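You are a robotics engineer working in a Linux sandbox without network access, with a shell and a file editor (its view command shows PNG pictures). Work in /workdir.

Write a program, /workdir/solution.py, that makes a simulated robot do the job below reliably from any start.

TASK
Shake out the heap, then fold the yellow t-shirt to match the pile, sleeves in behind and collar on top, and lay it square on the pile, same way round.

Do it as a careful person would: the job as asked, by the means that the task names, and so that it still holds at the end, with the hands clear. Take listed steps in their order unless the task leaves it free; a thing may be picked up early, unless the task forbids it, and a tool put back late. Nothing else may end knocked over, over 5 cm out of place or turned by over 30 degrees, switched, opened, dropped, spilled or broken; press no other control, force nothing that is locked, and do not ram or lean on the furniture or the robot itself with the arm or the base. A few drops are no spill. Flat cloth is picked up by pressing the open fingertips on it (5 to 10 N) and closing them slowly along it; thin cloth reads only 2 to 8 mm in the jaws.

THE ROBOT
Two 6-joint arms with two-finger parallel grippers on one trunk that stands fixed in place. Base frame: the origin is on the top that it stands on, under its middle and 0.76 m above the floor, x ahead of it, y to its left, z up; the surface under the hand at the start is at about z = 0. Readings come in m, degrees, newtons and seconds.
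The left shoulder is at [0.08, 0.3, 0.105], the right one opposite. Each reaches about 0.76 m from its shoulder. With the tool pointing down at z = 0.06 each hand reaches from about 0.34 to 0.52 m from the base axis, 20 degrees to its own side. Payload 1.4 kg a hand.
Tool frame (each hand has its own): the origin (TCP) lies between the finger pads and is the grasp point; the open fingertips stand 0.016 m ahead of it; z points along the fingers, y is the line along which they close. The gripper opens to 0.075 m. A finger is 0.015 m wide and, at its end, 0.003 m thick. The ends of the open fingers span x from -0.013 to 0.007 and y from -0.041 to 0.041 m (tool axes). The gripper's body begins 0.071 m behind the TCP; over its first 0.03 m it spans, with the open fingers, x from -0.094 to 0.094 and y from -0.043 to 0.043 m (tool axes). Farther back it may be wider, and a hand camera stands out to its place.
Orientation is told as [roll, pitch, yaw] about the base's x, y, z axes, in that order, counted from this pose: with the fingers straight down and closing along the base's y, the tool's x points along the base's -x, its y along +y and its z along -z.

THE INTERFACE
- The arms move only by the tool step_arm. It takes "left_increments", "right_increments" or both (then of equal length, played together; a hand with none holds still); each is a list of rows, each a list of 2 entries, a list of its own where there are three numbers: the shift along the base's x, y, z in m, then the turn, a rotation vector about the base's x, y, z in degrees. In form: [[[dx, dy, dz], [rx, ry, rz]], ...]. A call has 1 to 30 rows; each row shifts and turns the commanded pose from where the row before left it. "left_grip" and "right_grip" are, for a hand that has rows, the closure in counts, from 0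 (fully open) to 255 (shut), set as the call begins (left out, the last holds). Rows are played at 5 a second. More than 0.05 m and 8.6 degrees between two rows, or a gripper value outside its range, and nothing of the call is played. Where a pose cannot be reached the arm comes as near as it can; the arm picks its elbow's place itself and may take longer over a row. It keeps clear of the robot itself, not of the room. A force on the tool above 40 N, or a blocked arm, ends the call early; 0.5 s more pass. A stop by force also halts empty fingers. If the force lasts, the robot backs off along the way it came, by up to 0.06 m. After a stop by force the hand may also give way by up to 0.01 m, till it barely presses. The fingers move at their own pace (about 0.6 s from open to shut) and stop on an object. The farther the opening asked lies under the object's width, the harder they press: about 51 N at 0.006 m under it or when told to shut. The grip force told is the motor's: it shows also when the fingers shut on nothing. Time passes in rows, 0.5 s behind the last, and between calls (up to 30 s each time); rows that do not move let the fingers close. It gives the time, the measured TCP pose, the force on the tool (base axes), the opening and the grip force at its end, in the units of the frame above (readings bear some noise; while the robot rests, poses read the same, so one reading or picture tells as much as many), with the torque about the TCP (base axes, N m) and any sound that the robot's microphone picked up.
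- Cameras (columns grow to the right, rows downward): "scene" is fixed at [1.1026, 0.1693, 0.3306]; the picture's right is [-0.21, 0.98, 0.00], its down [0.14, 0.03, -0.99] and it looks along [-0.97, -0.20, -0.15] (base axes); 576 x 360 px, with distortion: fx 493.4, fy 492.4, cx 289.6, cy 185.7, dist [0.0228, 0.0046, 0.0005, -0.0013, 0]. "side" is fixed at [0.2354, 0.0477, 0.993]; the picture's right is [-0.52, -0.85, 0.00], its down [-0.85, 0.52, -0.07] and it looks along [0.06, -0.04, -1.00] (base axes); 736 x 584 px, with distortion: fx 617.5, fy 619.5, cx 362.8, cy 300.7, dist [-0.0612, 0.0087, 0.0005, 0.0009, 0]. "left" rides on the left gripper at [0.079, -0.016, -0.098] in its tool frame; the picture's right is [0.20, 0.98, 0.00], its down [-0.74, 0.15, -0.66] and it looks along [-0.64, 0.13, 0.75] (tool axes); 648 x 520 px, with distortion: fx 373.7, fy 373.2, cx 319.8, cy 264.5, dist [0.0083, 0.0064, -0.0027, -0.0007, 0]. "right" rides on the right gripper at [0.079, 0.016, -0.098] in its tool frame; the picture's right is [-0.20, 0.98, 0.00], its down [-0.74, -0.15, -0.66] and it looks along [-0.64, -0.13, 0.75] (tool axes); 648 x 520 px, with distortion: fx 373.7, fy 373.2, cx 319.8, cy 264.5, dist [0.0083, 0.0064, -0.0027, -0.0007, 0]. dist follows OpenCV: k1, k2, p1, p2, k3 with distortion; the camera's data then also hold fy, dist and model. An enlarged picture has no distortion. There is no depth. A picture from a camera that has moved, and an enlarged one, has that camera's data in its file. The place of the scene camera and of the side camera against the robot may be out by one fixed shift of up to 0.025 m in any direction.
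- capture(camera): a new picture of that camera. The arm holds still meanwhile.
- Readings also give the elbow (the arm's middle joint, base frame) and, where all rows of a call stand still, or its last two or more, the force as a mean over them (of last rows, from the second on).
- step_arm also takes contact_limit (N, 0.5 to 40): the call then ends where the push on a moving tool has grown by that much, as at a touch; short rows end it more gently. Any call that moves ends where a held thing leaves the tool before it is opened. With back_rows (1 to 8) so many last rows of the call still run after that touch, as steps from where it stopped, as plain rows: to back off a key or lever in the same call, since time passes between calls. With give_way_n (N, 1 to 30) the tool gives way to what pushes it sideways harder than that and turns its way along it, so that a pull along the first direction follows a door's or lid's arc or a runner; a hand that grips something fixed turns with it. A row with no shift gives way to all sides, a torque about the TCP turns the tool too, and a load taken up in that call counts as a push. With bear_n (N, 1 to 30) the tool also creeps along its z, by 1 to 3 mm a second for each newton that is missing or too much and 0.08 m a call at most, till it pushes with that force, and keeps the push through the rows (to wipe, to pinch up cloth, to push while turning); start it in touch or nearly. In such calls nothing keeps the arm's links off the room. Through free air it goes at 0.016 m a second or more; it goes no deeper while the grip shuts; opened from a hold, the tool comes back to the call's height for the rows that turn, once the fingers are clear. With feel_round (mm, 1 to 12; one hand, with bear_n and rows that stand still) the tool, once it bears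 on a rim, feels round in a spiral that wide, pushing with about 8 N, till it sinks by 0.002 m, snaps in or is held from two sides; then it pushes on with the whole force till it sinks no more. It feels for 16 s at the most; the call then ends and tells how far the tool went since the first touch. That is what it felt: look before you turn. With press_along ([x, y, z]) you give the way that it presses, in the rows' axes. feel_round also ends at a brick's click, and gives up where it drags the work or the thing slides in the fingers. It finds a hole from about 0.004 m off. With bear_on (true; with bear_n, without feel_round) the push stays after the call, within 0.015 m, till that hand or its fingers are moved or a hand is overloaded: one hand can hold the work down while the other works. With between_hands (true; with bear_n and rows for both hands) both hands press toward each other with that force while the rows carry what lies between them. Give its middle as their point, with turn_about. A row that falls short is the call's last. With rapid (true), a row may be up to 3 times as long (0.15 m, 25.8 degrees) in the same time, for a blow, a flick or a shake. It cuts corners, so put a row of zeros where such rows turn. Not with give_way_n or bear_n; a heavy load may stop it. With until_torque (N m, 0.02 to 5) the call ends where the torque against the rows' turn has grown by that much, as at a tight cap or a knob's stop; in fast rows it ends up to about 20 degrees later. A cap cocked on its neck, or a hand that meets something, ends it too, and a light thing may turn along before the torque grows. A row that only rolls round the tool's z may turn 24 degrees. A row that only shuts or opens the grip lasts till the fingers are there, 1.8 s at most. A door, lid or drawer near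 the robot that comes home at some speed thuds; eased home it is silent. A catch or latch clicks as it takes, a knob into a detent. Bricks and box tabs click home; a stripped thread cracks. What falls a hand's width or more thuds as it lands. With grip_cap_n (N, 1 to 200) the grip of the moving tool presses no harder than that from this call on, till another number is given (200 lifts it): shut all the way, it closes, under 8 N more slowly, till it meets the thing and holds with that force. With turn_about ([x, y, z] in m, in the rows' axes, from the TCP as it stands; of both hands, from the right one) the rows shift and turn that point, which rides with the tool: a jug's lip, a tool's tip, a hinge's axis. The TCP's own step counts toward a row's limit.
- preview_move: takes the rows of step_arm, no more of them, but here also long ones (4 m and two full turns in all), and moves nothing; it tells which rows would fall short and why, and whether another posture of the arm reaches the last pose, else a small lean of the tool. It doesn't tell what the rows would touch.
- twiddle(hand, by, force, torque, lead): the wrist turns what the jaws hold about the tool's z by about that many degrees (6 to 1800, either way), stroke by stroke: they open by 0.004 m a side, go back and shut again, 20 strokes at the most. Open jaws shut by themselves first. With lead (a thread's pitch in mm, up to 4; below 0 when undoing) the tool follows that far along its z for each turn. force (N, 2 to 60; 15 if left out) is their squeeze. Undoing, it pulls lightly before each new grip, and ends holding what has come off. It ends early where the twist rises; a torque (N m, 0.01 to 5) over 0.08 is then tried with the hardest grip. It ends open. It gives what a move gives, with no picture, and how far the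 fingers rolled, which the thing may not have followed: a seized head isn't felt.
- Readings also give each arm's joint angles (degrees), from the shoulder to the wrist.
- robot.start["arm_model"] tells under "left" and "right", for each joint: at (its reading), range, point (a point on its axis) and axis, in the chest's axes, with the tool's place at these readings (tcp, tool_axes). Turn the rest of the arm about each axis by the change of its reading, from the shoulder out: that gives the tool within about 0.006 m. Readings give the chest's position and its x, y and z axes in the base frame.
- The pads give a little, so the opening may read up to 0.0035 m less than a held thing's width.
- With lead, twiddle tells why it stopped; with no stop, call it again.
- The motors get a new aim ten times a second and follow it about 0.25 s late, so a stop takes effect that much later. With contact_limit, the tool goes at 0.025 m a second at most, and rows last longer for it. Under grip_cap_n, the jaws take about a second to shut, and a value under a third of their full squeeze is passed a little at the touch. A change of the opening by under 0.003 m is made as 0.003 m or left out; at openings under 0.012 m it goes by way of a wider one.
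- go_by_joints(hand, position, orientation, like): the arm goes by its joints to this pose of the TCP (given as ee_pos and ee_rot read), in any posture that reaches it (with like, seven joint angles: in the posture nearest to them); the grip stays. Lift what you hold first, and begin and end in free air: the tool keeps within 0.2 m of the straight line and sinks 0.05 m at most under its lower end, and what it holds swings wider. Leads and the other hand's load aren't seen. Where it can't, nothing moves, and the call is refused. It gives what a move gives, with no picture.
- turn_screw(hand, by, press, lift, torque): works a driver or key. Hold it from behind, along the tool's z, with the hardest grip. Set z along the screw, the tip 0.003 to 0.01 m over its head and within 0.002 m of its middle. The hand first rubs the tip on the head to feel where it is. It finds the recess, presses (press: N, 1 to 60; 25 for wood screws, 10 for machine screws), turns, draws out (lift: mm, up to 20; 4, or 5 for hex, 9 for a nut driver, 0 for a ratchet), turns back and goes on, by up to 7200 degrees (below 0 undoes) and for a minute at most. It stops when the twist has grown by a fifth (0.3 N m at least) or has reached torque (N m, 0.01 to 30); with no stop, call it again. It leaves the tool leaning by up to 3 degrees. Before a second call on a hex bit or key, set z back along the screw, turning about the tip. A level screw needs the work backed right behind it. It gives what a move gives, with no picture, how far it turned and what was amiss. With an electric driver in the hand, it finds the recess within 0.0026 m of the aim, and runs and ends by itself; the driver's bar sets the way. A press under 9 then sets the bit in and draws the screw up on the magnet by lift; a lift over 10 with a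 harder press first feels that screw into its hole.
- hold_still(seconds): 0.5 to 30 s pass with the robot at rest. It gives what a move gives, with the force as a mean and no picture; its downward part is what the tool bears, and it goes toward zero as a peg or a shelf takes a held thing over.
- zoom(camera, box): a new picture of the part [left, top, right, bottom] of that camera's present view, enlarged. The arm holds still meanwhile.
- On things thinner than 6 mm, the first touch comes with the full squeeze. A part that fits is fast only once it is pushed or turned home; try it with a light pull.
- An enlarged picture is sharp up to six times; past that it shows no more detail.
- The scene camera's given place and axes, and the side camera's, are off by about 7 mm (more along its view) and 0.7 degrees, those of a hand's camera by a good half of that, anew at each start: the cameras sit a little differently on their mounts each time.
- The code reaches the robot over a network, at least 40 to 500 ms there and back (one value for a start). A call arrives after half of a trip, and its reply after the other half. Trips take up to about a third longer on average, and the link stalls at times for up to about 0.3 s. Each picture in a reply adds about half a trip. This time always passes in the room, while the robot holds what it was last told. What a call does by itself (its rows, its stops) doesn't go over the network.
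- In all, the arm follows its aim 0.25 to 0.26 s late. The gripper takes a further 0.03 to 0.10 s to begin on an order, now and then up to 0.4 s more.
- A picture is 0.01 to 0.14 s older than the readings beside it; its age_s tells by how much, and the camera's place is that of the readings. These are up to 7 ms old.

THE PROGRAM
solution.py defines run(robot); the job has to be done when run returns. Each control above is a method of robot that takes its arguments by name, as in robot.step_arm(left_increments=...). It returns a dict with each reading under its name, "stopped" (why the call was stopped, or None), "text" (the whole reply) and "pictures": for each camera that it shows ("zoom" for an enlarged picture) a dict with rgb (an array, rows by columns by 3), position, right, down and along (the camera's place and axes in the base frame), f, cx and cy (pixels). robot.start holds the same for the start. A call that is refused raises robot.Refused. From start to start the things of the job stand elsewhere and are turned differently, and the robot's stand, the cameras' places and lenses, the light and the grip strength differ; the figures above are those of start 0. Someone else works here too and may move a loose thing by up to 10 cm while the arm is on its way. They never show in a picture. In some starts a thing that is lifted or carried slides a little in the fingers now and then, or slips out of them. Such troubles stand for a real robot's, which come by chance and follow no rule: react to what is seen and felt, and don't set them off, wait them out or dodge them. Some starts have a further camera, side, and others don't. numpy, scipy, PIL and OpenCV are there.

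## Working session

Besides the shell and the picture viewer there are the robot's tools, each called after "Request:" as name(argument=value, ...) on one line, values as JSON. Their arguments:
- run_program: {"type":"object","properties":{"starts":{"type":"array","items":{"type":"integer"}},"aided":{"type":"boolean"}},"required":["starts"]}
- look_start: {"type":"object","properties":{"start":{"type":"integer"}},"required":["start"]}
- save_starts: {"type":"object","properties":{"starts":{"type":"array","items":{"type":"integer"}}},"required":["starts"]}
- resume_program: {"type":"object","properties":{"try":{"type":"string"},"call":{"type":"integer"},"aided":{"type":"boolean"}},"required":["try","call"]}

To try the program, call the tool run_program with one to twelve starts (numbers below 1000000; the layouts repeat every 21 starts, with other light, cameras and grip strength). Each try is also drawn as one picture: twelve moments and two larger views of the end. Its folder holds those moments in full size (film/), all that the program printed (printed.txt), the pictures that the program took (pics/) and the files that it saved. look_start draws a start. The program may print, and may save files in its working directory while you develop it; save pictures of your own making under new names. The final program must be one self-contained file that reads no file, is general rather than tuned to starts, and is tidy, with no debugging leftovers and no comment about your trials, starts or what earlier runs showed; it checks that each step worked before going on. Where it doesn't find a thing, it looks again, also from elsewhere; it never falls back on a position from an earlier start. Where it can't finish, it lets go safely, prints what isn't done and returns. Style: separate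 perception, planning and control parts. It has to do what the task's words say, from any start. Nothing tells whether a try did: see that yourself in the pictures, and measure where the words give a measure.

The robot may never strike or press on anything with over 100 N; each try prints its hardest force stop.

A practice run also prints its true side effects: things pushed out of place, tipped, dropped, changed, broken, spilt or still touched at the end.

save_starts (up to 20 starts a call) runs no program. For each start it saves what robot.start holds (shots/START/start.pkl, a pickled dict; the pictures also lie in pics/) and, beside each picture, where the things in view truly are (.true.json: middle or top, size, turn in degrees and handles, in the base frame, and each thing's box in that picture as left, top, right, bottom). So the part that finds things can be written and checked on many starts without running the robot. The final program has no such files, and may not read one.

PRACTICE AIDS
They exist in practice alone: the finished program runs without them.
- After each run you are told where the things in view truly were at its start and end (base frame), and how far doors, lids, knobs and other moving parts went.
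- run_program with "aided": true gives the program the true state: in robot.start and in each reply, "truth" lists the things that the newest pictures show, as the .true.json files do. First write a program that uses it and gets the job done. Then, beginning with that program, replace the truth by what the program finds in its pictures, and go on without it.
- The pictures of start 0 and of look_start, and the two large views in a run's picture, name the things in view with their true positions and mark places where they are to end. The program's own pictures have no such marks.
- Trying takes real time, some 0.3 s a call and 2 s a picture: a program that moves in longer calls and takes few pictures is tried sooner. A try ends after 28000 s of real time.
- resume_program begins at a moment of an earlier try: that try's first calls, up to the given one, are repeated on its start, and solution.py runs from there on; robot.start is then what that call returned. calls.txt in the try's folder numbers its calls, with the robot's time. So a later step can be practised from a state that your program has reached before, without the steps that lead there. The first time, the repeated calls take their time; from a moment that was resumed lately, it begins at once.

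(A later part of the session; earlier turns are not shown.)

```bash
cd /workdir; cat dev/src/b_perception.py; cat dev/plib.py
```

```text
# ======================================================================================
# Perception
# ======================================================================================

CELL = 0.002                                # the maps' grid; rows run along x, columns along y
MAP_ORIGIN, MAP_SHAPE = vec(-0.1, -0.7), (540, 700)
CLOTH_Z = 0.004

# Half the shirt's outline: u from the collar's tips toward the hem, t from the middle.
TOP_EDGE = [(0.015, 0), (0.012, 0.035), (0.0, 0.054), (0.010, 0.064), (0.037, 0.137)]
SLEEVE = [(0.037, 0.137), (0.066, 0.195), (0.102, 0.252), (0.188, 0.207), (0.185, 0.168)]
BODY = [(0.185, 0.168), (0.45, 0.153), (0.45, 0)]
SHIRT_LENGTH = 0.45
FOLDED_LENGTH, FOLDED_WIDTH, PILE_TOP = 0.229, 0.189, 0.042

UNSEEN, OTHER, TABLE, SHIRT, PILE_BLUE, PILE_GREEN = range(6)


def mirrored(half):
    """Both halves of an outline that begins or ends on the middle line."""
    half = np.array(half, float)
    return np.vstack([half[::-1] * (1, -1), half])


SHIRT_OUTLINE = mirrored(TOP_EDGE + SLEEVE[1:] + BODY[1:])


def cell_of(xy):
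    return (np.asarray(xy) - MAP_ORIGIN) / CELL


def place_of(cells):
    return np.asarray(cells) * CELL + MAP_ORIGIN


MAP_PLACES = place_of(np.moveaxis(np.indices(MAP_SHAPE), 0, -1)).astype(np.float32)


def sample(grid, xy):
    """A map's values at these places."""
    cells = np.moveaxis(cell_of(xy), -1, 0)
    return ndimage.map_coordinates(grid, cells, order=1, mode="nearest", output=np.float32)


def disc(radius):
    return cv2.getStructuringElement(cv2.MORPH_ELLIPSE, (2 * radius + 1,) * 2)


def grown(mask, radius):
    return cv2.dilate(mask.astype(np.uint8), disc(radius)) > 0


def opened(mask, radius):
    return cv2.morphologyEx(mask.astype(np.uint8), cv2.MORPH_OPEN, disc(radius)) > 0


def closed(mask, radius):
    return cv2.morphologyEx(mask.astype(np.uint8), cv2.MORPH_CLOSE, disc(radius)) > 0


def depth_in(mask):
    """The distance from a mask's border in cells: positive inside, negative outside."""
    inside = cv2.distanceTransform(mask.astype(np.uint8), cv2.DIST_L2, 5)
    outside = cv2.distanceTransform((~mask).astype(np.uint8), cv2.DIST_L2, 5)
    return np.clip(np.where(mask, inside - 0.5, 0.5 - outside), -1e3, 1e3)


def border_of(mask):
    """The outer border of a mask's largest patch, as (row, column), in order."""
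    contours = cv2.findContours(mask.astype(np.uint8), cv2.RETR_EXTERNAL, cv2.CHAIN_APPROX_NONE)[0]
    return max(contours, key=cv2.contourArea)[:, 0, ::-1].astype(float)


def classify(rgb):
    """What each pixel shows, by its colour against the grey of the table."""
    log = np.log(cv2.GaussianBlur(rgb, (0, 0), 0.7).astype(np.float32) + 6)
    red, yellow, light = log[..., 0] - log[..., 1], log[..., 1] - log[..., 2], log[..., 1]
    grey = (np.abs(red) < 0.15) & (yellow > -0.22) & (yellow < 0.12) & (light > math.log(95))
    white = math.log(150)
    if grey.mean() > 0.03:
        red, yellow = red - np.median(red[grey]), yellow - np.median(yellow[grey])
        white = np.median(light[grey])
    labels = np.full(light.shape, OTHER, np.uint8)
    labels[(np.abs(red) < 0.09) & (red + yellow < 0.13) & (yellow > -0.14)] = TABLE
    labels[opened((light < white - 0.55) & (np.abs(red) < 0.2) & (np.abs(yellow) < 0.22), 3)] = UNSEEN
    labels[(red < -0.2) & (yellow < -0.1)] = PILE_BLUE
    labels[(red < -0.17) & (yellow > 0.05)] = PILE_GREEN
    labels[(yellow > 0.58) & (red > 0.02) & (red < 0.5) & (yellow > 1.9 * red)] = SHIRT
    return labels


class View:
    """One picture, with the geometry that lays it on the table."""

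    def __init__(self, name, picture, bones=(), shift=(0, 0)):
        self.name, self.rgb = name, picture["rgb"]
        self.position = np.asarray(picture["position"], float)
        self.axes = np.array([picture[k] for k in ("right", "down", "along")], float)
        self.focal = vec(picture["f"], picture.get("fy") or picture["f"])
        self.centre = vec(picture["cx"], picture["cy"])
        dist = picture.get("dist")
        self.dist = np.zeros(5) if dist is None else np.asarray(dist, float)
        self.labels = classify(self.rgb)
        self.labels[grown(self.labels == UNSEEN, 2)] = UNSEEN
        for start, end, radius in bones:
            self._hide(start, end, radius)
        self.position = self.position + at(shift, 0)

    def _hide(self, start, end, radius):
        """Marks what a link of an arm may cover as unseen, unless it is plainly cloth."""
        cover = np.zeros(self.labels.shape, np.uint8)
        for point in np.linspace(start, end, 8):
            depth = (point - self.position) @ self.axes[2]
            centre = self.pixels(point)
            if depth > 1.2 * radius and np.abs(centre).max() < 3000:
                size = int(self.focal[0] * radius / depth)
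                cv2.circle(cover, tuple(int(c) for c in centre), size, 1, -1)
        self.labels[(cover > 0) & (self.labels < SHIRT)] = UNSEEN

    def camera(self, change=None):
        """The camera's place and axes after a small turn (degrees) and shift."""
        if change is None:
            return self.position, self.axes
        turn = Rotation.from_rotvec(change[:3], degrees=True).as_matrix()
        return self.position + change[3:], self.axes @ turn.T

    def pixels(self, points, change=None):
        position, axes = self.camera(change)
        d = (points - position) @ axes.T
        depth = np.maximum(d[..., 2], 1e-3)
        x, y = np.clip(d[..., 0] / depth, -3, 3), np.clip(d[..., 1] / depth, -3, 3)
        k1, k2, p1, p2, _ = self.dist
        r2 = x * x + y * y
        scale = 1 + k1 * r2 + k2 * r2 * r2
        return np.stack([x * scale + 2 * p1 * x * y + p2 * (r2 + 2 * x * x),
                         y * scale + 2 * p2 * x * y + p1 * (r2 + 2 * y * y)], -1) * self.focal + self.centre

    def rays(self, pixels):
        matrix = np.array([[self.focal[0], 0, self.centre[0]], [0, self.focal[1], self.centre[1]], [0, 0, 1]])
        flat = cv2.undistortPoints(np.asarray(pixels, float).reshape(-1, 1, 2), matrix, self.dist)[:, 0]
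        return np.c_[flat, np.ones(len(flat))]

    def ground(self, rays, z, change=None):
        position, axes = self.camera(change)
        d = rays @ axes
        return position + d * ((z - position[2]) / np.minimum(d[:, 2], -0.05))[:, None]

    def laid(self, image, z, smooth=False):
        """An image of this picture's size, laid on the map at this height."""
        step = 10
        coarse = place_of(np.moveaxis(np.indices(np.array(MAP_SHAPE) // step), 0, -1) * step + (step - 1) / 2)
        uv = self.pixels(np.dstack([coarse, np.full(coarse.shape[:2], z)])).astype(np.float32)
        uv = cv2.resize(uv, MAP_SHAPE[::-1], interpolation=cv2.INTER_LINEAR)
        return cv2.remap(image, uv[..., 0], uv[..., 1], cv2.INTER_LINEAR if smooth else cv2.INTER_NEAREST)

    def steepness(self):
        """For each cell of the map, the sine of the angle under which the camera sees it."""
        return self.position[2] / np.hypot(norm(MAP_PLACES - self.position[:2]), self.position[2])


def patch_near(mask, place, least_area):
    """The patch of a mask that lies nearest to a place, or None."""
    count, index, stats, centres = cv2.connectedComponentsWithStats(opened(mask, 1).astype(np.uint8))
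    large = [k for k in range(1, count) if stats[k, cv2.CC_STAT_AREA] * CELL ** 2 >= least_area]
    if not large:
        return None
    return index == min(large, key=lambda k: norm(place_of(centres[k, ::-1]) - place))


def shirt_in(labels, place):
    """The shirt's silhouette on a map of labels: the yellow patch near the place, holes filled."""
    patch = patch_near(closed(labels == SHIRT, 2), place, 0.006)
    if patch is None or norm(MAP_PLACES[patch].mean(0) - place) > 0.42:
        return None
    return ndimage.binary_fill_holes(patch)


def align(views, place):
    """Corrects the hand cameras' poses so that all views agree on the shirt's outline."""
    marks = []
    for view in views:
        labels = view.laid(view.labels, CLOTH_Z)
        shirt = shirt_in(labels, place)
        if shirt is None:
            continue
        known = ~grown(labels == UNSEEN, 3)
        border = border_of(shirt).astype(int)
        border = border[known[tuple(border.T)]][::4]
        if len(border) > 15:
            rays = view.rays(view.pixels(np.c_[place_of(border), np.full(len(border), CLOTH_Z)]))
            marks.append((view, rays, depth_in(shirt) * CELL, known.astype(np.float32)))
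    loose = [view for view, *_ in marks if view.name in HANDS]
    if len(marks) < 2:
        return
    spread = vec(2.5, 2.5, 2.5, 0.006, 0.006, 0.006)

    def misfit(x, scale):
        change = {view: x[6 * k:6 * k + 6] * spread for k, view in enumerate(loose)}
        terms = [x]
        for view, rays, _, _ in marks:
            points = view.ground(rays, CLOTH_Z, change.get(view))
            for other, _, depth, known in marks:
                if other is not view:
                    position, axes = other.camera(change.get(other))
                    seen_at = other.ground((points - position) @ axes.T, CLOTH_Z)[:, :2]
                    gap = (sample(depth, seen_at) - CELL / 2) / scale
                    terms.append(np.arctan(gap) * sample(known, seen_at))
        return np.concatenate(terms)

    x = np.zeros(6 * len(loose))
    for scale in (0.02, 0.005):
        x = optimize.least_squares(misfit, x + 1e-3, args=(scale,), max_nfev=10,
                                   jac=lambda x, scale: slopes(misfit, x, scale)).x
    for k, view in enumerate(loose):
        view.position, view.axes = view.camera(x[6 * k:6 * k + 6] * spread)


def slopes(function, x, *args):
    here = function(x, *args)
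    return np.stack([(function(x + 0.02 * e, *args) - here) / 0.02 for e in np.eye(len(x))], -1)


class Scene:
    """The views of one moment, merged into a map of the table."""

    def __init__(self, views, place):
        self.views = views
        self.labels, self.light = self.merged(CLOTH_Z)
        self.shirt = shirt_in(self.labels, place)
        if self.shirt is not None:
            self.depth = depth_in(self.shirt) * CELL
            self.points = MAP_PLACES[self.shirt].astype(float)
            self.centre, self.area = self.points.mean(0), len(self.points) * CELL ** 2
            self.border = place_of(border_of(self.shirt))
            self.seen = sample(grown(self.labels == UNSEEN, 3), self.border) < 0.5

    def merged(self, z):
        """Labels and brightness at this height, each cell from the view that sees it best."""
        labels, light = np.zeros(MAP_SHAPE, np.uint8), np.zeros(MAP_SHAPE, np.float32)
        best = np.zeros(MAP_SHAPE)
        for view in self.views:
            own = view.laid(view.labels, z)
            merit = np.where(own == UNSEEN, 0, view.steepness() + (view.name == "side"))
            better = merit > best
            labels[better], best[better] = own[better], merit[better]
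            light[better] = view.laid(view.rgb.mean(2).astype(np.float32), z, smooth=True)[better]
        return labels, light

    def whole(self):
        return self.shirt is not None and self.seen.mean() > 0.985


def corners_of(scene, reach=0.028):
    """The silhouette's sharp corners, best first: (merit, place, inward direction, its two edges)."""
    border = resample(np.vstack([scene.border, scene.border[:1]]), CELL)[:-1]
    border = ndimage.gaussian_filter1d(border, 1.0, axis=0, mode="wrap")
    n = int(reach / CELL)
    back, ahead = np.roll(border, n, 0) - border, np.roll(border, -n, 0) - border
    cosine = (back * ahead).sum(1) / (norm(back) * norm(ahead) + 1e-9)
    crooked = np.zeros(len(border))
    for sign, chord in ((1, back), (-1, ahead)):
        for k in range(3, n - 1, 2):
            d = np.roll(border, sign * k, 0) - border
            off = np.abs(d[:, 0] * chord[:, 1] - d[:, 1] * chord[:, 0]) / (norm(chord) + 1e-9)
            crooked = np.maximum(crooked, off)
    convex = sample(scene.depth, border + (back + ahead) / 3) > 0
    seen = sample(grown(scene.labels == UNSEEN, 4), border) < 0.5
    merit = np.minimum(cosine, 0.05) - 90 * crooked + 6 * norm(border - scene.centre)
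    peaks = (cosine == ndimage.maximum_filter1d(cosine, n, mode="wrap")) & (cosine > -0.7) & convex & seen
    found = []
    for i in np.flatnonzero(peaks):
        edges = back[i] / norm(back[i]), ahead[i] / norm(ahead[i])
        found.append(Corner(merit[i], border[i], angle_of(edges[0] + edges[1]), [angle_of(e) for e in edges]))
    return sorted(found, key=lambda corner: -corner.merit)


Corner = namedtuple("Corner", "merit place inward edges")


def fitted(scene, outline, frame, scale=0.006):
    """The frame near this one in which an outline lies best on the silhouette's border."""
    def gaps(x):
        moved = Frame(frame.origin + x[:2] * 0.01, frame.angle + x[2] * 3)
        return np.arctan(sample(scene.depth, moved.world(outline)) / scale)

    x = optimize.least_squares(gaps, np.zeros(3), jac=lambda x: slopes(gaps, x), max_nfev=20).x
    return Frame(frame.origin + x[:2] * 0.01, frame.angle + x[2] * 3)


def find_collar(scene):
    """The shirt's frame from the collar and the shoulders on the silhouette, and the misfit there."""
    edge = resample(mirrored(TOP_EDGE), 0.004)
    weight = np.where(np.abs(edge[:, 1]) < 0.07, 1.0, 0.4)
    weight /= weight.sum()
    border = scene.border[::2]
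    smooth = ndimage.gaussian_filter(scene.depth, 8)
    slope = np.stack([sample(smooth, border + d) - sample(smooth, border - d) for d in np.eye(2) * 0.01], -1)
    angles = np.degrees(np.arctan2(slope[:, 1], slope[:, 0]))[:, None] + np.arange(-16, 17, 4)
    turned = np.einsum("bkij,pj->bkpi", about(2, angles)[..., :2, :2], edge - edge[len(edge) // 2])
    misfit = np.minimum(np.abs(sample(scene.depth, border[:, None, None] + turned)), 0.012) @ weight
    best = (math.inf, None)
    rough = misfit.min(1)
    dips = np.flatnonzero(rough == ndimage.minimum_filter1d(rough, 9, mode="wrap"))
    for i in dips[np.argsort(rough[dips])][:5]:
        angle = angles[i, misfit[i].argmin()]
        frame = fitted(scene, edge, Frame(border[i] - TOP_EDGE[0][0] * unit(angle), angle))
        depth = sample(scene.depth, frame.world(edge))
        cost = np.minimum(np.abs(depth), 0.012) @ weight
        if cost < best[0] and sample(scene.depth, frame.world([(0.05, 0)]))[0] > 0.01:
            best = (cost, frame)
    return best[1], best[0]


def find_pile(scene):
    """The pile's frame (its middle; u toward its collar) and how much of it is seen, or None."""
    labels, light = scene.merged(PILE_TOP - 0.004)
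    top = patch_near(closed(labels == PILE_BLUE, 2), vec(0.35, 0), 0.012)
    if top is None:
        return None
    top = ndimage.binary_fill_holes(top)
    hidden = (labels == UNSEEN) | (labels == SHIRT)
    border = border_of(top).astype(int)
    border = place_of(border[~grown(hidden, 3)[tuple(border.T)]])
    if len(border) < 60:
        return None
    half = vec(FOLDED_LENGTH, FOLDED_WIDTH) / 2
    inner = MAP_PLACES[top][::25]

    def gaps(x):
        frame = Frame(x[:2] * 0.01, x[2] * 3)
        over = (np.abs(frame.local(border)) - half).max(1)
        stray = np.maximum((np.abs(frame.local(inner)) - half).max(1), 0)
        return np.r_[np.arctan(np.where(over > 0, 1.5 * over, over) / 0.008), stray / 0.008]

    middle = inner.mean(0) * 100
    fits = [optimize.least_squares(gaps, vec(*middle, a / 3), max_nfev=20) for a in range(0, 180, 30)]
    x = min(fits, key=lambda fit: fit.cost).x
    frames = [Frame(x[:2] * 0.01, x[2] * 3 + turn) for turn in (0, 180)]
    shade = shade_of(light, top)
    marks = [neckline_strength(shade, Frame(f.world((half[0], 0)), f.angle + 180)) for f in frames]
    return Pile(frames[int(marks[1] > marks[0])], top.sum() * CELL ** 2 / (4 * half.prod()), marks)


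Pile = namedtuple("Pile", "frame seen marks")


def shade_of(light, mask):
    """How much darker each cell of a garment is than the cloth around it."""
    inner = (~grown(~mask, 2)).astype(np.float32)
    log = np.log(light + 5)
    near, far = (cv2.GaussianBlur(log * inner, (0, 0), s) / (cv2.GaussianBlur(inner, (0, 0), s) + 1e-4)
                 for s in (0.8, 4))
    return (far - near) * inner


def neckline_strength(shade, frame):
    """How plainly the deep front neckline shows below the collar's tips at this frame."""
    a = np.radians(np.linspace(-62, 62, 30))
    return max(float(np.median(sample(shade, frame.world(np.c_[depth * np.cos(a), width * np.sin(a) + aside]))))
               for depth in np.arange(0.048, 0.082, 0.002) for width in (0.056, 0.062, 0.068)
               for aside in np.arange(-0.008, 0.009, 0.004))
import sys,glob,json,time
sys.path.insert(0,'/workdir/dev')
from common import *
for f in sorted(glob.glob('/workdir/dev/src/[a-e]_*.py')): exec(compile(open(f).read(),f,'exec'))
def canvas(scene,z=0.004):
    im=np.zeros(MAP_SHAPE+(3,),np.uint8); best=np.zeros(MAP_SHAPE)
    for v in scene.views:
        m=np.where(v.laid(v.labels,z)==UNSEEN,0,v.steepness()+(v.name=='side')); b=m>best
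        im[b]=v.laid(v.rgb,z,True)[b]; best[b]=m[b]
    return im
def dots(im,pts,c,r=1):
    for p in np.atleast_2d(pts):
        q=cell_of(p[:2]); cv2.circle(im,(int(round(q[1])),int(round(q[0]))),r,c,-1)
def crop(im,xr,yr):
    a=cell_of((xr[0],yr[0])).astype(int); b=cell_of((xr[1],yr[1])).astype(int)
    a=np.maximum(a,0); return np.ascontiguousarray(im[a[0]:b[0],a[1]:b[1]][::-1,::-1])
PAL=np.array([[0,0,0],[150,90,40],[200,200,200],[255,220,0],[0,80,255],[0,160,0]],np.uint8)
```

```bash
cd /workdir; cat dev/base2.py; cat dev/common.py; cat dev/fake.py
```

```text
import time, math, numpy as np, cv2
from scipy.spatial.transform import Rotation as Rot
A=np.array
import builtins
def print(*a,**k):
    k.pop('flush',0)
    with open('log.txt','a') as f: builtins.print(*a,file=f,**k)
DOWN=np.diag([-1.,1,-1])
BASE={'left':A([0.06,0.3]),'right':A([0.06,-0.3])}
OTHER={'left':'right','right':'left'}; SIDE={'left':1,'right':-1}
def Rz(a):
    c,s=math.cos(math.radians(a)),math.sin(math.radians(a)); return A([[c,-s,0],[s,c,0],[0,0,1]])
def Ry(a):
    c,s=math.cos(math.radians(a)),math.sin(math.radians(a)); return A([[c,0,s],[0,1,0],[-s,0,c]])
def ori(heading=0,tilt=0,roll=0): return Rz(heading)@Ry(-tilt)@Rz(roll)@DOWN
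def rot_of(rpy): return Rot.from_euler('xyz',rpy,degrees=True).as_matrix()@DOWN
def ang(v): return math.degrees(math.atan2(v[1],v[0]))
def wrap(a): return (a+180)%360-180
def unit(a): return A([math.cos(math.radians(a)),math.sin(math.radians(a))])
def P3(xy,z): return A([xy[0],xy[1],z])
TIP=A([-0.003,0,0.016])
def ik(hand,tip,R):
    W=tip-R@(TIP+A([0.044,0,0.1663]))
    d=W[:2]-BASE[hand]; q1=ang(d); r=math.hypot(*d)
    L=Rz(-q1)@R; z=L[:,2]
    q6=math.degrees(math.asin(max(-1,min(1,z[1])))); pitch=math.degrees(math.atan2(-z[2],z[0]))
    Q=(Ry(pitch)@Rz(q6)).T@L
    q7=wrap(math.degrees(math.atan2(Q[2,1],Q[1,1])))
    a=math.radians(pitch); u=r-0.074*math.cos(a)-0.02; v=W[2]+0.074*math.sin(a)-0.105
    l1,l2=0.264,0.2522
    c=(u*u+v*v-l1*l1-l2*l2)/(2*l1*l2)
    if abs(c)>1 or r<0.07: return None
    e=math.acos(c); q2=math.degrees(math.atan2(u,v)-math.atan2(l2*math.sin(e),l1+l2*math.cos(e)))
    q4=math.degrees(e)+13.75
    return A([q1,q2,q4,pitch+90-q2-q4,q6,q7])
LIM=A([[-140,140],[-80,118],[28,170],[-88,88],[-88,88],[-118,118]])
def margin(hand,p,R):
    q=ik(hand,p,R)
    return -99 if q is None else min((q-LIM[:,0]).min(),(LIM[:,1]-q).min())
def bearing(hand,p): return ang(p[:2]-BASE[hand])
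def lean(hand,p,R):
    b=bearing(hand,p); best=None
    for e in range(0,141,2):
        Q=Rz(b)@Ry(-e)@Rz(-b)@R; m=margin(hand,p,Q)
        if m>=3: return Q
        if best is None or m>best[0]: best=(m,Q)
    print('   !! unreachable',hand,np.round(p,3),best[0])
    return best[1]

def grasp_pose(hand,p,closing,tol=0,prefer=None):
    """returns (heading relative to the arm's bearing, tilt) with level fingertips"""
    best=None; b=bearing(hand,p)
    for dv in range(-tol,tol+1,5):
        for h in (closing+90+dv,closing-90+dv):
            for t in range(-40,41,2):
                R=ori(h,t)
                if min(margin(hand,p,R),margin(hand,p+A([0,0,0.03]),R))>=4:
                    cost=abs(t)+1.0*abs(dv)+(0.1*abs(wrap(h-b)) if prefer is None else 0.5*abs(wrap(h-b)-prefer))
                    if best is None or cost<best[0]: best=(cost,h,t)
    if best is None:
        print('   !! no grasp pose',hand,p); return (b,30)
    print('   grasp pose',hand,np.round(p,3),'heading %.0f tilt %.0f (closing %.0f)'%(wrap(best[1]),best[2],closing))
    return (b+wrap(best[1]-b),best[2])
def counts(w): return int(round(255*(1-w/0.075)))
ZERO=[[0,0,0],[0,0,0]]
class Bot:
    def __init__(s,robot):
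        s.r=robot; s.last=robot.start; s.t0=time.time(); s.n=0; s.truth={}; s.note(robot.start)
        s.att={h:A([0.,0.]) for h in BASE}; s.press={h:0 for h in BASE}
    def note(s,r):
        for t in r.get('truth') or []: s.truth[t['name']]=t
    def pose(s,h):
        R=rot_of(s.last[h+'_ee_rot']); return A(s.last[h+'_ee_pos'])+R@TIP,R
    def log(s,tag,hands):
        l=s.last; s.n+=1
        print('[%d] %-8s t=%.1f wall=%.0f'%(s.n,tag,l['time_s'],time.time()-s.t0),end=' ')
        for h in hands:
            print('|',h[0],np.round(s.pose(h)[0],3).tolist(),l[h+'_ee_rot'],'F',l[h+'_wrist_force'],'w',l[h+'_grip_width'],end=' ')
        extra=[x for x in l['text'].split('\n') if x and not x.startswith(('time_s','left_','right_','chest','left joints','right joints','stops so far'))]
        print(('## '+str(extra)) if extra else '',flush=True)
    def step(s,rows,tag='step',**kw):
        n=len(next(iter(rows.values())))
        for i in range(0,n,30):
            s.last=s.r.step_arm(**{h+'_increments':r[i:i+30] for h,r in rows.items()},**kw); s.log(tag,rows)
    def cap(s,cam):
        r=s.r.capture(camera=cam); s.n+=1; s.note(r); return r['pictures'][cam]
    def shirt(s,cam='side'):
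        s.cap(cam); y=s.truth['yellow t-shirt']; print('   TRUTH H',y['own_corners'][:2],'S',y['own_corners'][2:],'neck',y['neck'],'c',y['centre'],'top',y['top_z'],'open',y['lies_open'],'corners',y['corners'],flush=True); return y
    def zoom(s,pts,pad=40):
        pc=s.r.start['pictures']['side']
        d=A(pts)-pc['position']; uv=np.c_[d@pc['right'],d@pc['down']]/(d@pc['along'])[:,None]*pc['f']+[pc['cx'],pc['cy']]
        lo=np.maximum(uv.min(0)-pad,0); hi=np.minimum(uv.max(0)+pad,[735,583]); s.n+=1
        try: s.r.zoom(camera='side',box=[int(v) for v in (*lo,*hi)])
        except s.r.Refused as e: print(e)
    def path(s,ways,step=0.045,turn=8.0,hold=0,tag='go',**kw):
        """ways: hand -> list of (tip, (heading,tilt) or None)"""
        cur={h:s.pose(h) for h in ways}; rows={h:[] for h in ways}
        at={h:(cur[h][0],s.att[h]) for h in ways}
        k=3 if kw.get('rapid') else 1
        for i in range(len(next(iter(ways.values())))):
            seg={}
            for h in ways:
                p,a=ways[h][i]; p=A(p,float); b=bearing(h,p)
                a=A([b,0.]) if a is None else A([b+wrap(a[0]-b),a[1]],float)
                seg[h]=(at[h][0],at[h][1],p-at[h][0],a-at[h][1]); at[h]=(p,a)
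            n=max(1,max(max(math.ceil(np.linalg.norm(d)/step),math.ceil(np.linalg.norm(w)/turn)) for _,_,d,w in seg.values()))
            for j in range(1,n+1):
                nxt={h:(p0+d*j/n,lean(h,p0+d*j/n,ori(*(a0+w*j/n)))) for h,(p0,a0,d,w) in seg.items()}
                inc={h:((nxt[h][0]-nxt[h][1]@TIP)-(cur[h][0]-cur[h][1]@TIP),Rot.from_matrix(nxt[h][1]@cur[h][1].T).as_rotvec(degrees=True)) for h in ways}
                m=max(1,max(max(math.ceil(np.linalg.norm(d)/(0.0495*k)),math.ceil(np.linalg.norm(w)/(8.5*k))) for d,w in inc.values()))
                for h,(d,w) in inc.items(): rows[h]+=[[(d/m).tolist(),(w/m).tolist()]]*m
                cur=nxt
        for h in rows: rows[h]+=[ZERO]*hold; s.att[h]=at[h][1]
        s.step(rows,tag,**kw)
    def pinch(s,targets,opening=0.04,force=6,above=0.05):
        up=A([0,0,above])
        s.path({h:[(p+up,R),(p+A([0,0,0.012]),R)] for h,(p,R) in targets.items()},tag='over',**{h+'_grip':counts(opening) for h in targets})
        s.step({h:[ZERO]*4 for h in targets},'bear',bear_n=force)
        s.step({h:[ZERO]*3 for h in targets},'shut',bear_n=force,**{h+'_grip':255 for h in targets})
    def release(s,hands,w=0.03,up=0.07):
        s.path({h:[(s.pose(h)[0],s.att[h])]*3+[(s.pose(h)[0]+A([0,0,up]),s.att[h])] for h in hands},tag='open',**{h+'_grip':counts(w) for h in hands})
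    def shake(s,hands,vec,n=2,**kw):
        v=A(vec,float); rows=[]
        for i in range(n): rows+=[[v.tolist(),[0,0,0]],ZERO,[(-v).tolist(),[0,0,0]],ZERO]
        s.step({h:rows for h in hands},'shake',rapid=True,**kw)
def park(h): return (A([0.25,0.45*SIDE[h],0.27]),(38*SIDE[h],0))
import pickle, json, numpy as np, cv2, os
def load(s):
    return pickle.load(open(f'/workdir/shots/{s}/start.pkl','rb'))
def truth(s,cam='side'):
    return json.load(open(f'/workdir/shots/{s}/pics/000_{cam}.true.json'))['things']
def save(name,rgb):
    cv2.imwrite('/workdir/dev/out/'+name,cv2.cvtColor(np.ascontiguousarray(rgb),cv2.COLOR_RGB2BGR))
def sheet(ims,cols,size=None,labels=None):
    if size is None: size=ims[0].shape[1::-1]
    rows=(len(ims)+cols-1)//cols
    out=np.zeros((rows*size[1],cols*size[0],3),np.uint8)
    for i,im in enumerate(ims):
        if im.ndim==2: im=np.dstack([im]*3)
        t=cv2.resize(im,size,interpolation=cv2.INTER_AREA)
        if labels is not None: cv2.putText(t,str(labels[i]),(4,16),0,0.55,(255,0,0),2)
        out[i//cols*size[1]:(i//cols+1)*size[1],i%cols*size[0]:(i%cols+1)*size[0]]=t
    return out
def project(p,X):
    X=np.asarray(X,float); d=X-p['position']
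    z=d@p['along']; x=(d@p['right'])/z; y=(d@p['down'])/z
    if p.get('dist') is not None:
        k1,k2,p1,p2,k3=p['dist']; r2=x*x+y*y
        s=1+k1*r2+k2*r2*r2+k3*r2**3
        x,y=x*s+2*p1*x*y+p2*(r2+2*x*x), y*s+p1*(r2+2*y*y)+2*p2*x*y
    return np.stack([p['f']*x+p['cx'],p.get('fy',p['f'])*y+p['cy']],-1)
def topview(p,z=0,xr=(-0.2,0.8),yr=(-0.75,0.75),res=0.003):
    xs=np.arange(xr[1],xr[0],-res); ys=np.arange(yr[1],yr[0],-res)
    Y,X=np.meshgrid(ys,xs)
    uv=project(p,np.stack([X,Y,np.full_like(X,z)],-1)).astype(np.float32)
    return cv2.remap(p['rgb'],uv[...,0],uv[...,1],cv2.INTER_LINEAR)
def rd(path):
    return cv2.cvtColor(cv2.imread(path),cv2.COLOR_BGR2RGB)
def pic(path):
    j=json.load(open(path[:-4]+'.json')); p={k:(np.array(v) if isinstance(v,list) else v) for k,v in j.items()}; p['rgb']=rd(path); return p
"""kinematic stand-in for the robot: checks rows and catches slips in the code"""
import sys, importlib.util, numpy as np
sys.path.insert(0,'/workdir/dev')
from common import *
from scipy.spatial.transform import Rotation as Rot
class Fake:
    class Refused(Exception): pass
    def __init__(s,n):
        s.start=load(n); s.start['truth']=truth(n)+truth(n,'scene'); s.st=dict(s.start); s.st['text']=''
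    def step_arm(s,**k):
        f=3 if k.get('rapid') else 1; st=dict(s.st); lens=set()
        for h in ('left','right'):
            rows=k.get(h+'_increments')
            if rows is None: continue
            assert 1<=len(rows)<=30; lens.add(len(rows))
            p=np.array(st[h+'_ee_pos']); R=Rot.from_euler('xyz',st[h+'_ee_rot'],degrees=True)
            for d,w in rows:
                assert np.linalg.norm(d)<=0.05*f and np.linalg.norm(w)<=8.6*f,(d,w)
                p=p+d; R=Rot.from_rotvec(w,degrees=True)*R
            st[h+'_ee_pos']=p.round(4).tolist(); st[h+'_ee_rot']=R.as_euler('xyz',degrees=True).round(1).tolist()
            if h+'_grip' in k: st[h+'_grip_width']=round(max(0.004,0.075*(1-k[h+'_grip']/255)),4)
        assert len(lens)==1
        st['time_s']+=lens.pop()*0.2+0.8; s.st=st; return st
    def capture(s,camera): s.st['time_s']+=0.3; return s.st
    def zoom(s,camera,box):
        r=dict(s.st); r['pictures']={'zoom':s.st['pictures'][camera]}; return r
if __name__=='__main__':
    sp=importlib.util.spec_from_file_location('sol','/workdir/solution.py'); m=importlib.util.module_from_spec(sp); sp.loader.exec_module(m)
    for n in sys.argv[1:]: print('=== start',n); m.run(Fake(int(n)))
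```

```bash
cd /workdir; cat dev/exp7.py; cat dev/layouts.py; cat dev/stages.py; cat dev/tr0.py; ls runs/006_start2 runs/006_start2/pics runs/007_start2 runs/007_start2/pics; cat runs/007_start2/pics/002_left.json; head -c 1500 runs/007_start2/log.txt
```

```text
def fk(hand,q):
    q1,q2,q4,q5,q6,q7=q
    e=math.radians(q4-13.75); a2=math.radians(q2)
    u=0.264*math.sin(a2)+0.2522*math.sin(a2+e); v=0.264*math.cos(a2)+0.2522*math.cos(a2+e)
    pitch=q5-90+q2+q4; a=math.radians(pitch)
    r=u+0.074*math.cos(a)+0.02; z=v-0.074*math.sin(a)+0.105
    W=P3(BASE[hand]+r*unit(q1),z)
    c,s=math.cos(math.radians(q7)),math.sin(math.radians(q7))
    Q=A([[1,0,0],[0,c,-s],[0,s,c]])@A([[0,0,1],[0,1,0],[-1,0,0]])
    R=Rz(q1)@Ry(pitch)@Rz(q6)@Q
    return W+R@(TIP+A([0.044,0,0.1663])),R
def inc(a,b): return [((b[0]-b[1]@TIP)-(a[0]-a[1]@TIP)).tolist(),Rot.from_matrix(b[1]@a[1].T).as_rotvec(degrees=True).tolist()]
def joints(b,goal,n,**kw):
    rows={}
    for h,q in goal.items():
        cur=b.pose(h); q0=A([0,25,75,80,0,0.]) if ik(h,*cur) is None else ik(h,*cur); rows[h]=[]
        for i in range(1,n+1):
            nx=fk(h,q0+(A(q)-q0)*i/n); rows[h].append(inc(cur,nx)); cur=nx
    b.step(rows,'joints',**kw)
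def preview(b,seq,tag):
    rows={}
    for h,l in seq.items():
        cur=b.pose(h); rows[h+'_increments']=[]
        for p in l: rows[h+'_increments'].append(inc(cur,p)); cur=p
    try:
        r=b.r.preview_move(**rows); print(tag,'::',r['text'].replace('\n',' / '), [k for k in r])
    except b.r.Refused as e: print(tag,'REFUSED',e)
def run(robot):
    b=Bot(robot); c=A(b.truth['yellow t-shirt']['centre']); key=(round(c[0]*1000),round(c[1]*1000))
    M=A([-1,1,1,1,-1,-1]); q=A([34,-16,92,82,-53,-112.])
    if key==(204,36):
        for hd,tl in ((0,0),(0,-20),(0,20),(90,0),(90,20),(90,-20),(180,0),(180,20),(45,0),(135,0)):
            for y in (-0.2,-0.15,-0.1,-0.05,0,0.05,0.1):
                xs=np.arange(0.28,0.05,-0.02)
                preview(b,{'right':[(A([0.28,y,0.1]),ori(hd/2+20,0))]+[(A([x,y,0.01]),ori(hd,tl)) for x in xs]},f'ONE h{hd} t{tl} y{y}')
    if key==(205,66):
        for x in (0.15,0.2,0.25,0.3,0.4,0.5,0.55):
            for hd,tl in ((0,0),(0,15),(0,30),(45,0),(90,0),(90,20),(-45,0)):
                preview(b,{h:[(A([x,SIDE[h]*s/2,0.02]),ori(-SIDE[h]*hd,tl)) for s in np.arange(0.36,0.07,-0.02)] for h in BASE},f'TWO x{x} h{hd} t{tl}')
        for z,tl in ((0.3,40),(0.45,70)):
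            for x in (0.4,0.55):
                preview(b,{h:[(A([x,SIDE[h]*s/2,z]),ori(0,tl)) for s in np.arange(0.36,0.07,-0.02)] for h in BASE},f'TWO x{x} z{z} t{tl}')
    joints(b,{'left':q,'right':q*M},10,rapid=True,left_grip=255,right_grip=255)
    for cam in ('left','right','side'): b.cap(cam)
    q2=A([20,-16,92,82,-20,-112.])
    joints(b,{'left':q2,'right':q2*M},4,rapid=True)
    for cam in ('left','right'): b.cap(cam)
    q3=A([0,-25,110,82,0,0.])
    joints(b,{'left':q3,'right':q3*M},8,rapid=True)
    for cam in ('left','right'): b.cap(cam)
    import json; json.dump(b.truth,open('truth.json','w'))
from common import *
def layout(s):
    T={}
    for k in (s,s+21):
        if k<40:
            for c in ('scene','side','left','right'):
                for t in truth(k,c): T[t['name']]=t
    if 'water carafe' in T: a=T['water carafe']['yaw']-180; c=np.array(T['water carafe']['centre'][:2]); ref=np.array([0.66,0.378])
    elif 'fruit bowl' in T: a=T['fruit bowl']['yaw']-180; c=np.array(T['fruit bowl']['centre'][:2]); ref=np.array([0.605,0.553])
    else: return None,T
    a=np.radians(a); R=np.array([[np.cos(a),-np.sin(a)],[np.sin(a),np.cos(a)]])
    return (np.array([[-0.078,-0.616],[0.722,-0.616],[0.722,0.69],[-0.078,0.69]])-ref)@R.T+c,T
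if __name__=='__main__':
    for s in range(21):
        p,T=layout(s); b=T.get('folded blue t-shirt')
        print(s,None if p is None else p.round(2).tolist(),b and (b['centre'][:2],(b['yaw']+90)%360),T.get('glass',{}).get('centre'))
import sys,glob,numpy as np,cv2
from common import *
def stages(run,starts,cam='side',xr=(0.05,0.75),yr=(-0.45,0.42),res=0.0032,sel=None,name='st.png'):
    rows=[]
    for s in starts:
        fs=sorted(glob.glob(f'../runs/{run}_start{s}/pics/*_{cam}.png'))[1:]
        if sel: fs=[fs[i] for i in sel if i<len(fs)]
        ims=[]
        for f in fs:
            p=pic(f); t=topview(p,0.0,xr,yr,res).copy(); cv2.putText(t,f"{s}:{f.split('/')[-1][:3]}",(3,14),0,0.45,(255,0,0),1); ims.append(t)
        rows.append(ims)
    n=max(map(len,rows)); z=np.zeros_like(rows[0][0])
    save(name,np.vstack([np.hstack(r+[z]*(n-len(r))) for r in rows]))
if __name__=='__main__':
    stages(sys.argv[1],sys.argv[2].split(','),sel=[int(v) for v in sys.argv[3].split(',')] if len(sys.argv)>3 else None,res=float(sys.argv[4]) if len(sys.argv)>4 else 0.0032)
exec(open('base2.py').read()); print=builtins.print
from layouts import layout
def orient(cd,side,a,b):
    # a>0: fingers point toward the collar end
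    return Rz(cd)@Ry(-a)@Rz(90)@Ry(-b)@Rz(-90)@Rz(90*side)@DOWN
for s in range(21):
    tp,T=layout(s); p=T.get('folded blue t-shirt')
    if not p: continue
    c=A(p['centre'][:2]); cd=p['yaw']+90; u=unit(cd)
    for h in (('left',) if c[1]>0 else ('right',) if c[1]<-0.1 else ('left','right')):
      for side in (1,-1):
        out=[]
        for d,z in ((0.125,0.285),(0.06,0.21),(0.0,0.15),(-0.06,0.10),(-0.10,0.06)):
            q=P3(c+d*u,z); best=None
            for a in range(-90,91,5):
                for b in range(-80,81,5):
                    cost=abs(a)*(1 if a>0 else 1.3)+3*abs(b)
                    if best and cost>=best[0]: continue
                    if margin(h,q,orient(cd,side,a,b))>=3: best=(cost,a,b)
            out.append('%4d/%3d'%best[1:] if best else '   none ')
        print('%2d'%s,h[0],c,'%4.0f'%cd,'%2d'%side,*out,'r_end %.2f'%np.linalg.norm(q[:2]-BASE[h]))
runs/006_start2:
calls.txt
film
film.png
log.txt
pics
printed.txt
solution.py

runs/006_start2/pics:
000_left.json
000_left.png
000_right.json
000_right.png
000_scene.json
000_scene.png
000_side.json
000_side.png
009_side.json
009_side.png
021_side.json
021_side.png
030_scene.json
030_scene.png
035_side.json
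035_side.png
036_zoom.json
036_zoom.png
047_side.json
047_side.png
048_zoom.json
048_zoom.png
058_side.json
058_side.png
059_zoom.json
059_zoom.png
070_side.json
070_side.png
071_zoom.json
071_zoom.png
081_side.json
081_side.png
082_zoom.json
082_zoom.png
092_side.json
092_side.png
093_zoom.json
093_zoom.png
100_scene.json
100_scene.png
102_scene.json
102_scene.png
107_side.json
107_side.png
108_zoom.json
108_zoom.png
109_scene.json
109_scene.png

runs/007_start2:
calls.txt
film
film.png
log.txt
pics
printed.txt
solution.py
truth.json

runs/007_start2/pics:
000_left.json
000_left.png
000_right.json
000_right.png
000_scene.json
000_scene.png
000_side.json
000_side.png
057_left.json
057_left.png
058_right.json
058_right.png
059_side.json
059_side.png
061_left.json
061_left.png
062_right.json
062_right.png
064_left.json
064_left.png
065_right.json
065_right.png
TWO x0.15 h0 t0 :: left hand would fall short: row 10, 11, 12 (row 10: the arm would meet the other arm; short by 0.009 m and 0.0 degrees; another posture of the arm reaches the last pose) / right hand would fall short: row 11, 12 (row 11: the arm would meet the other arm; short by 0.01 m and 0.0 degrees; another posture of the arm reaches the last pose) ['stopped', 'text', 'left hand would fall short', 'right hand would fall short', 'truth', 'pictures']
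TWO x0.15 h0 t15 :: every row is in reach ['stopped', 'text', 'every row is in reach', 'truth', 'pictures']
TWO x0.15 h0 t30 :: every row is in reach ['stopped', 'text', 'every row is in reach', 'truth', 'pictures']
TWO x0.15 h45 t0 :: left hand would fall short: row 7, 8, 9 (row 7: the arm would meet the other arm; short by 0.009 m and 0.0 degrees; another posture of the arm reaches the last pose) / right hand would fall short: row 8, 9 (row 8: the arm would meet the other arm; short by 0.01 m and 0.0 degrees; another posture of the arm reaches the last pose) ['stopped', 'text', 'left hand would fall short', 'right hand would fall short', 'truth', 'pictures']
TWO x0.15 h90 t0 :: every row is in reach ['stopped', 'text', 'every row is in reach', 'truth', 'pictures']
TWO x0.15 h90 t20 :: left hand would fall short: row 1, 2, 3, 4, 5, 6, 7, 8, 9, 10, 11, 12, 13, 14, 15 (row 1: the arm would meet the robot's body; short by 0.011 m and 3.0 degrees; another posture of the arm reaches the last pose) / right hand would fall short: rcat: runs/007_start2/pics/002_left.json: No such file or directory
```

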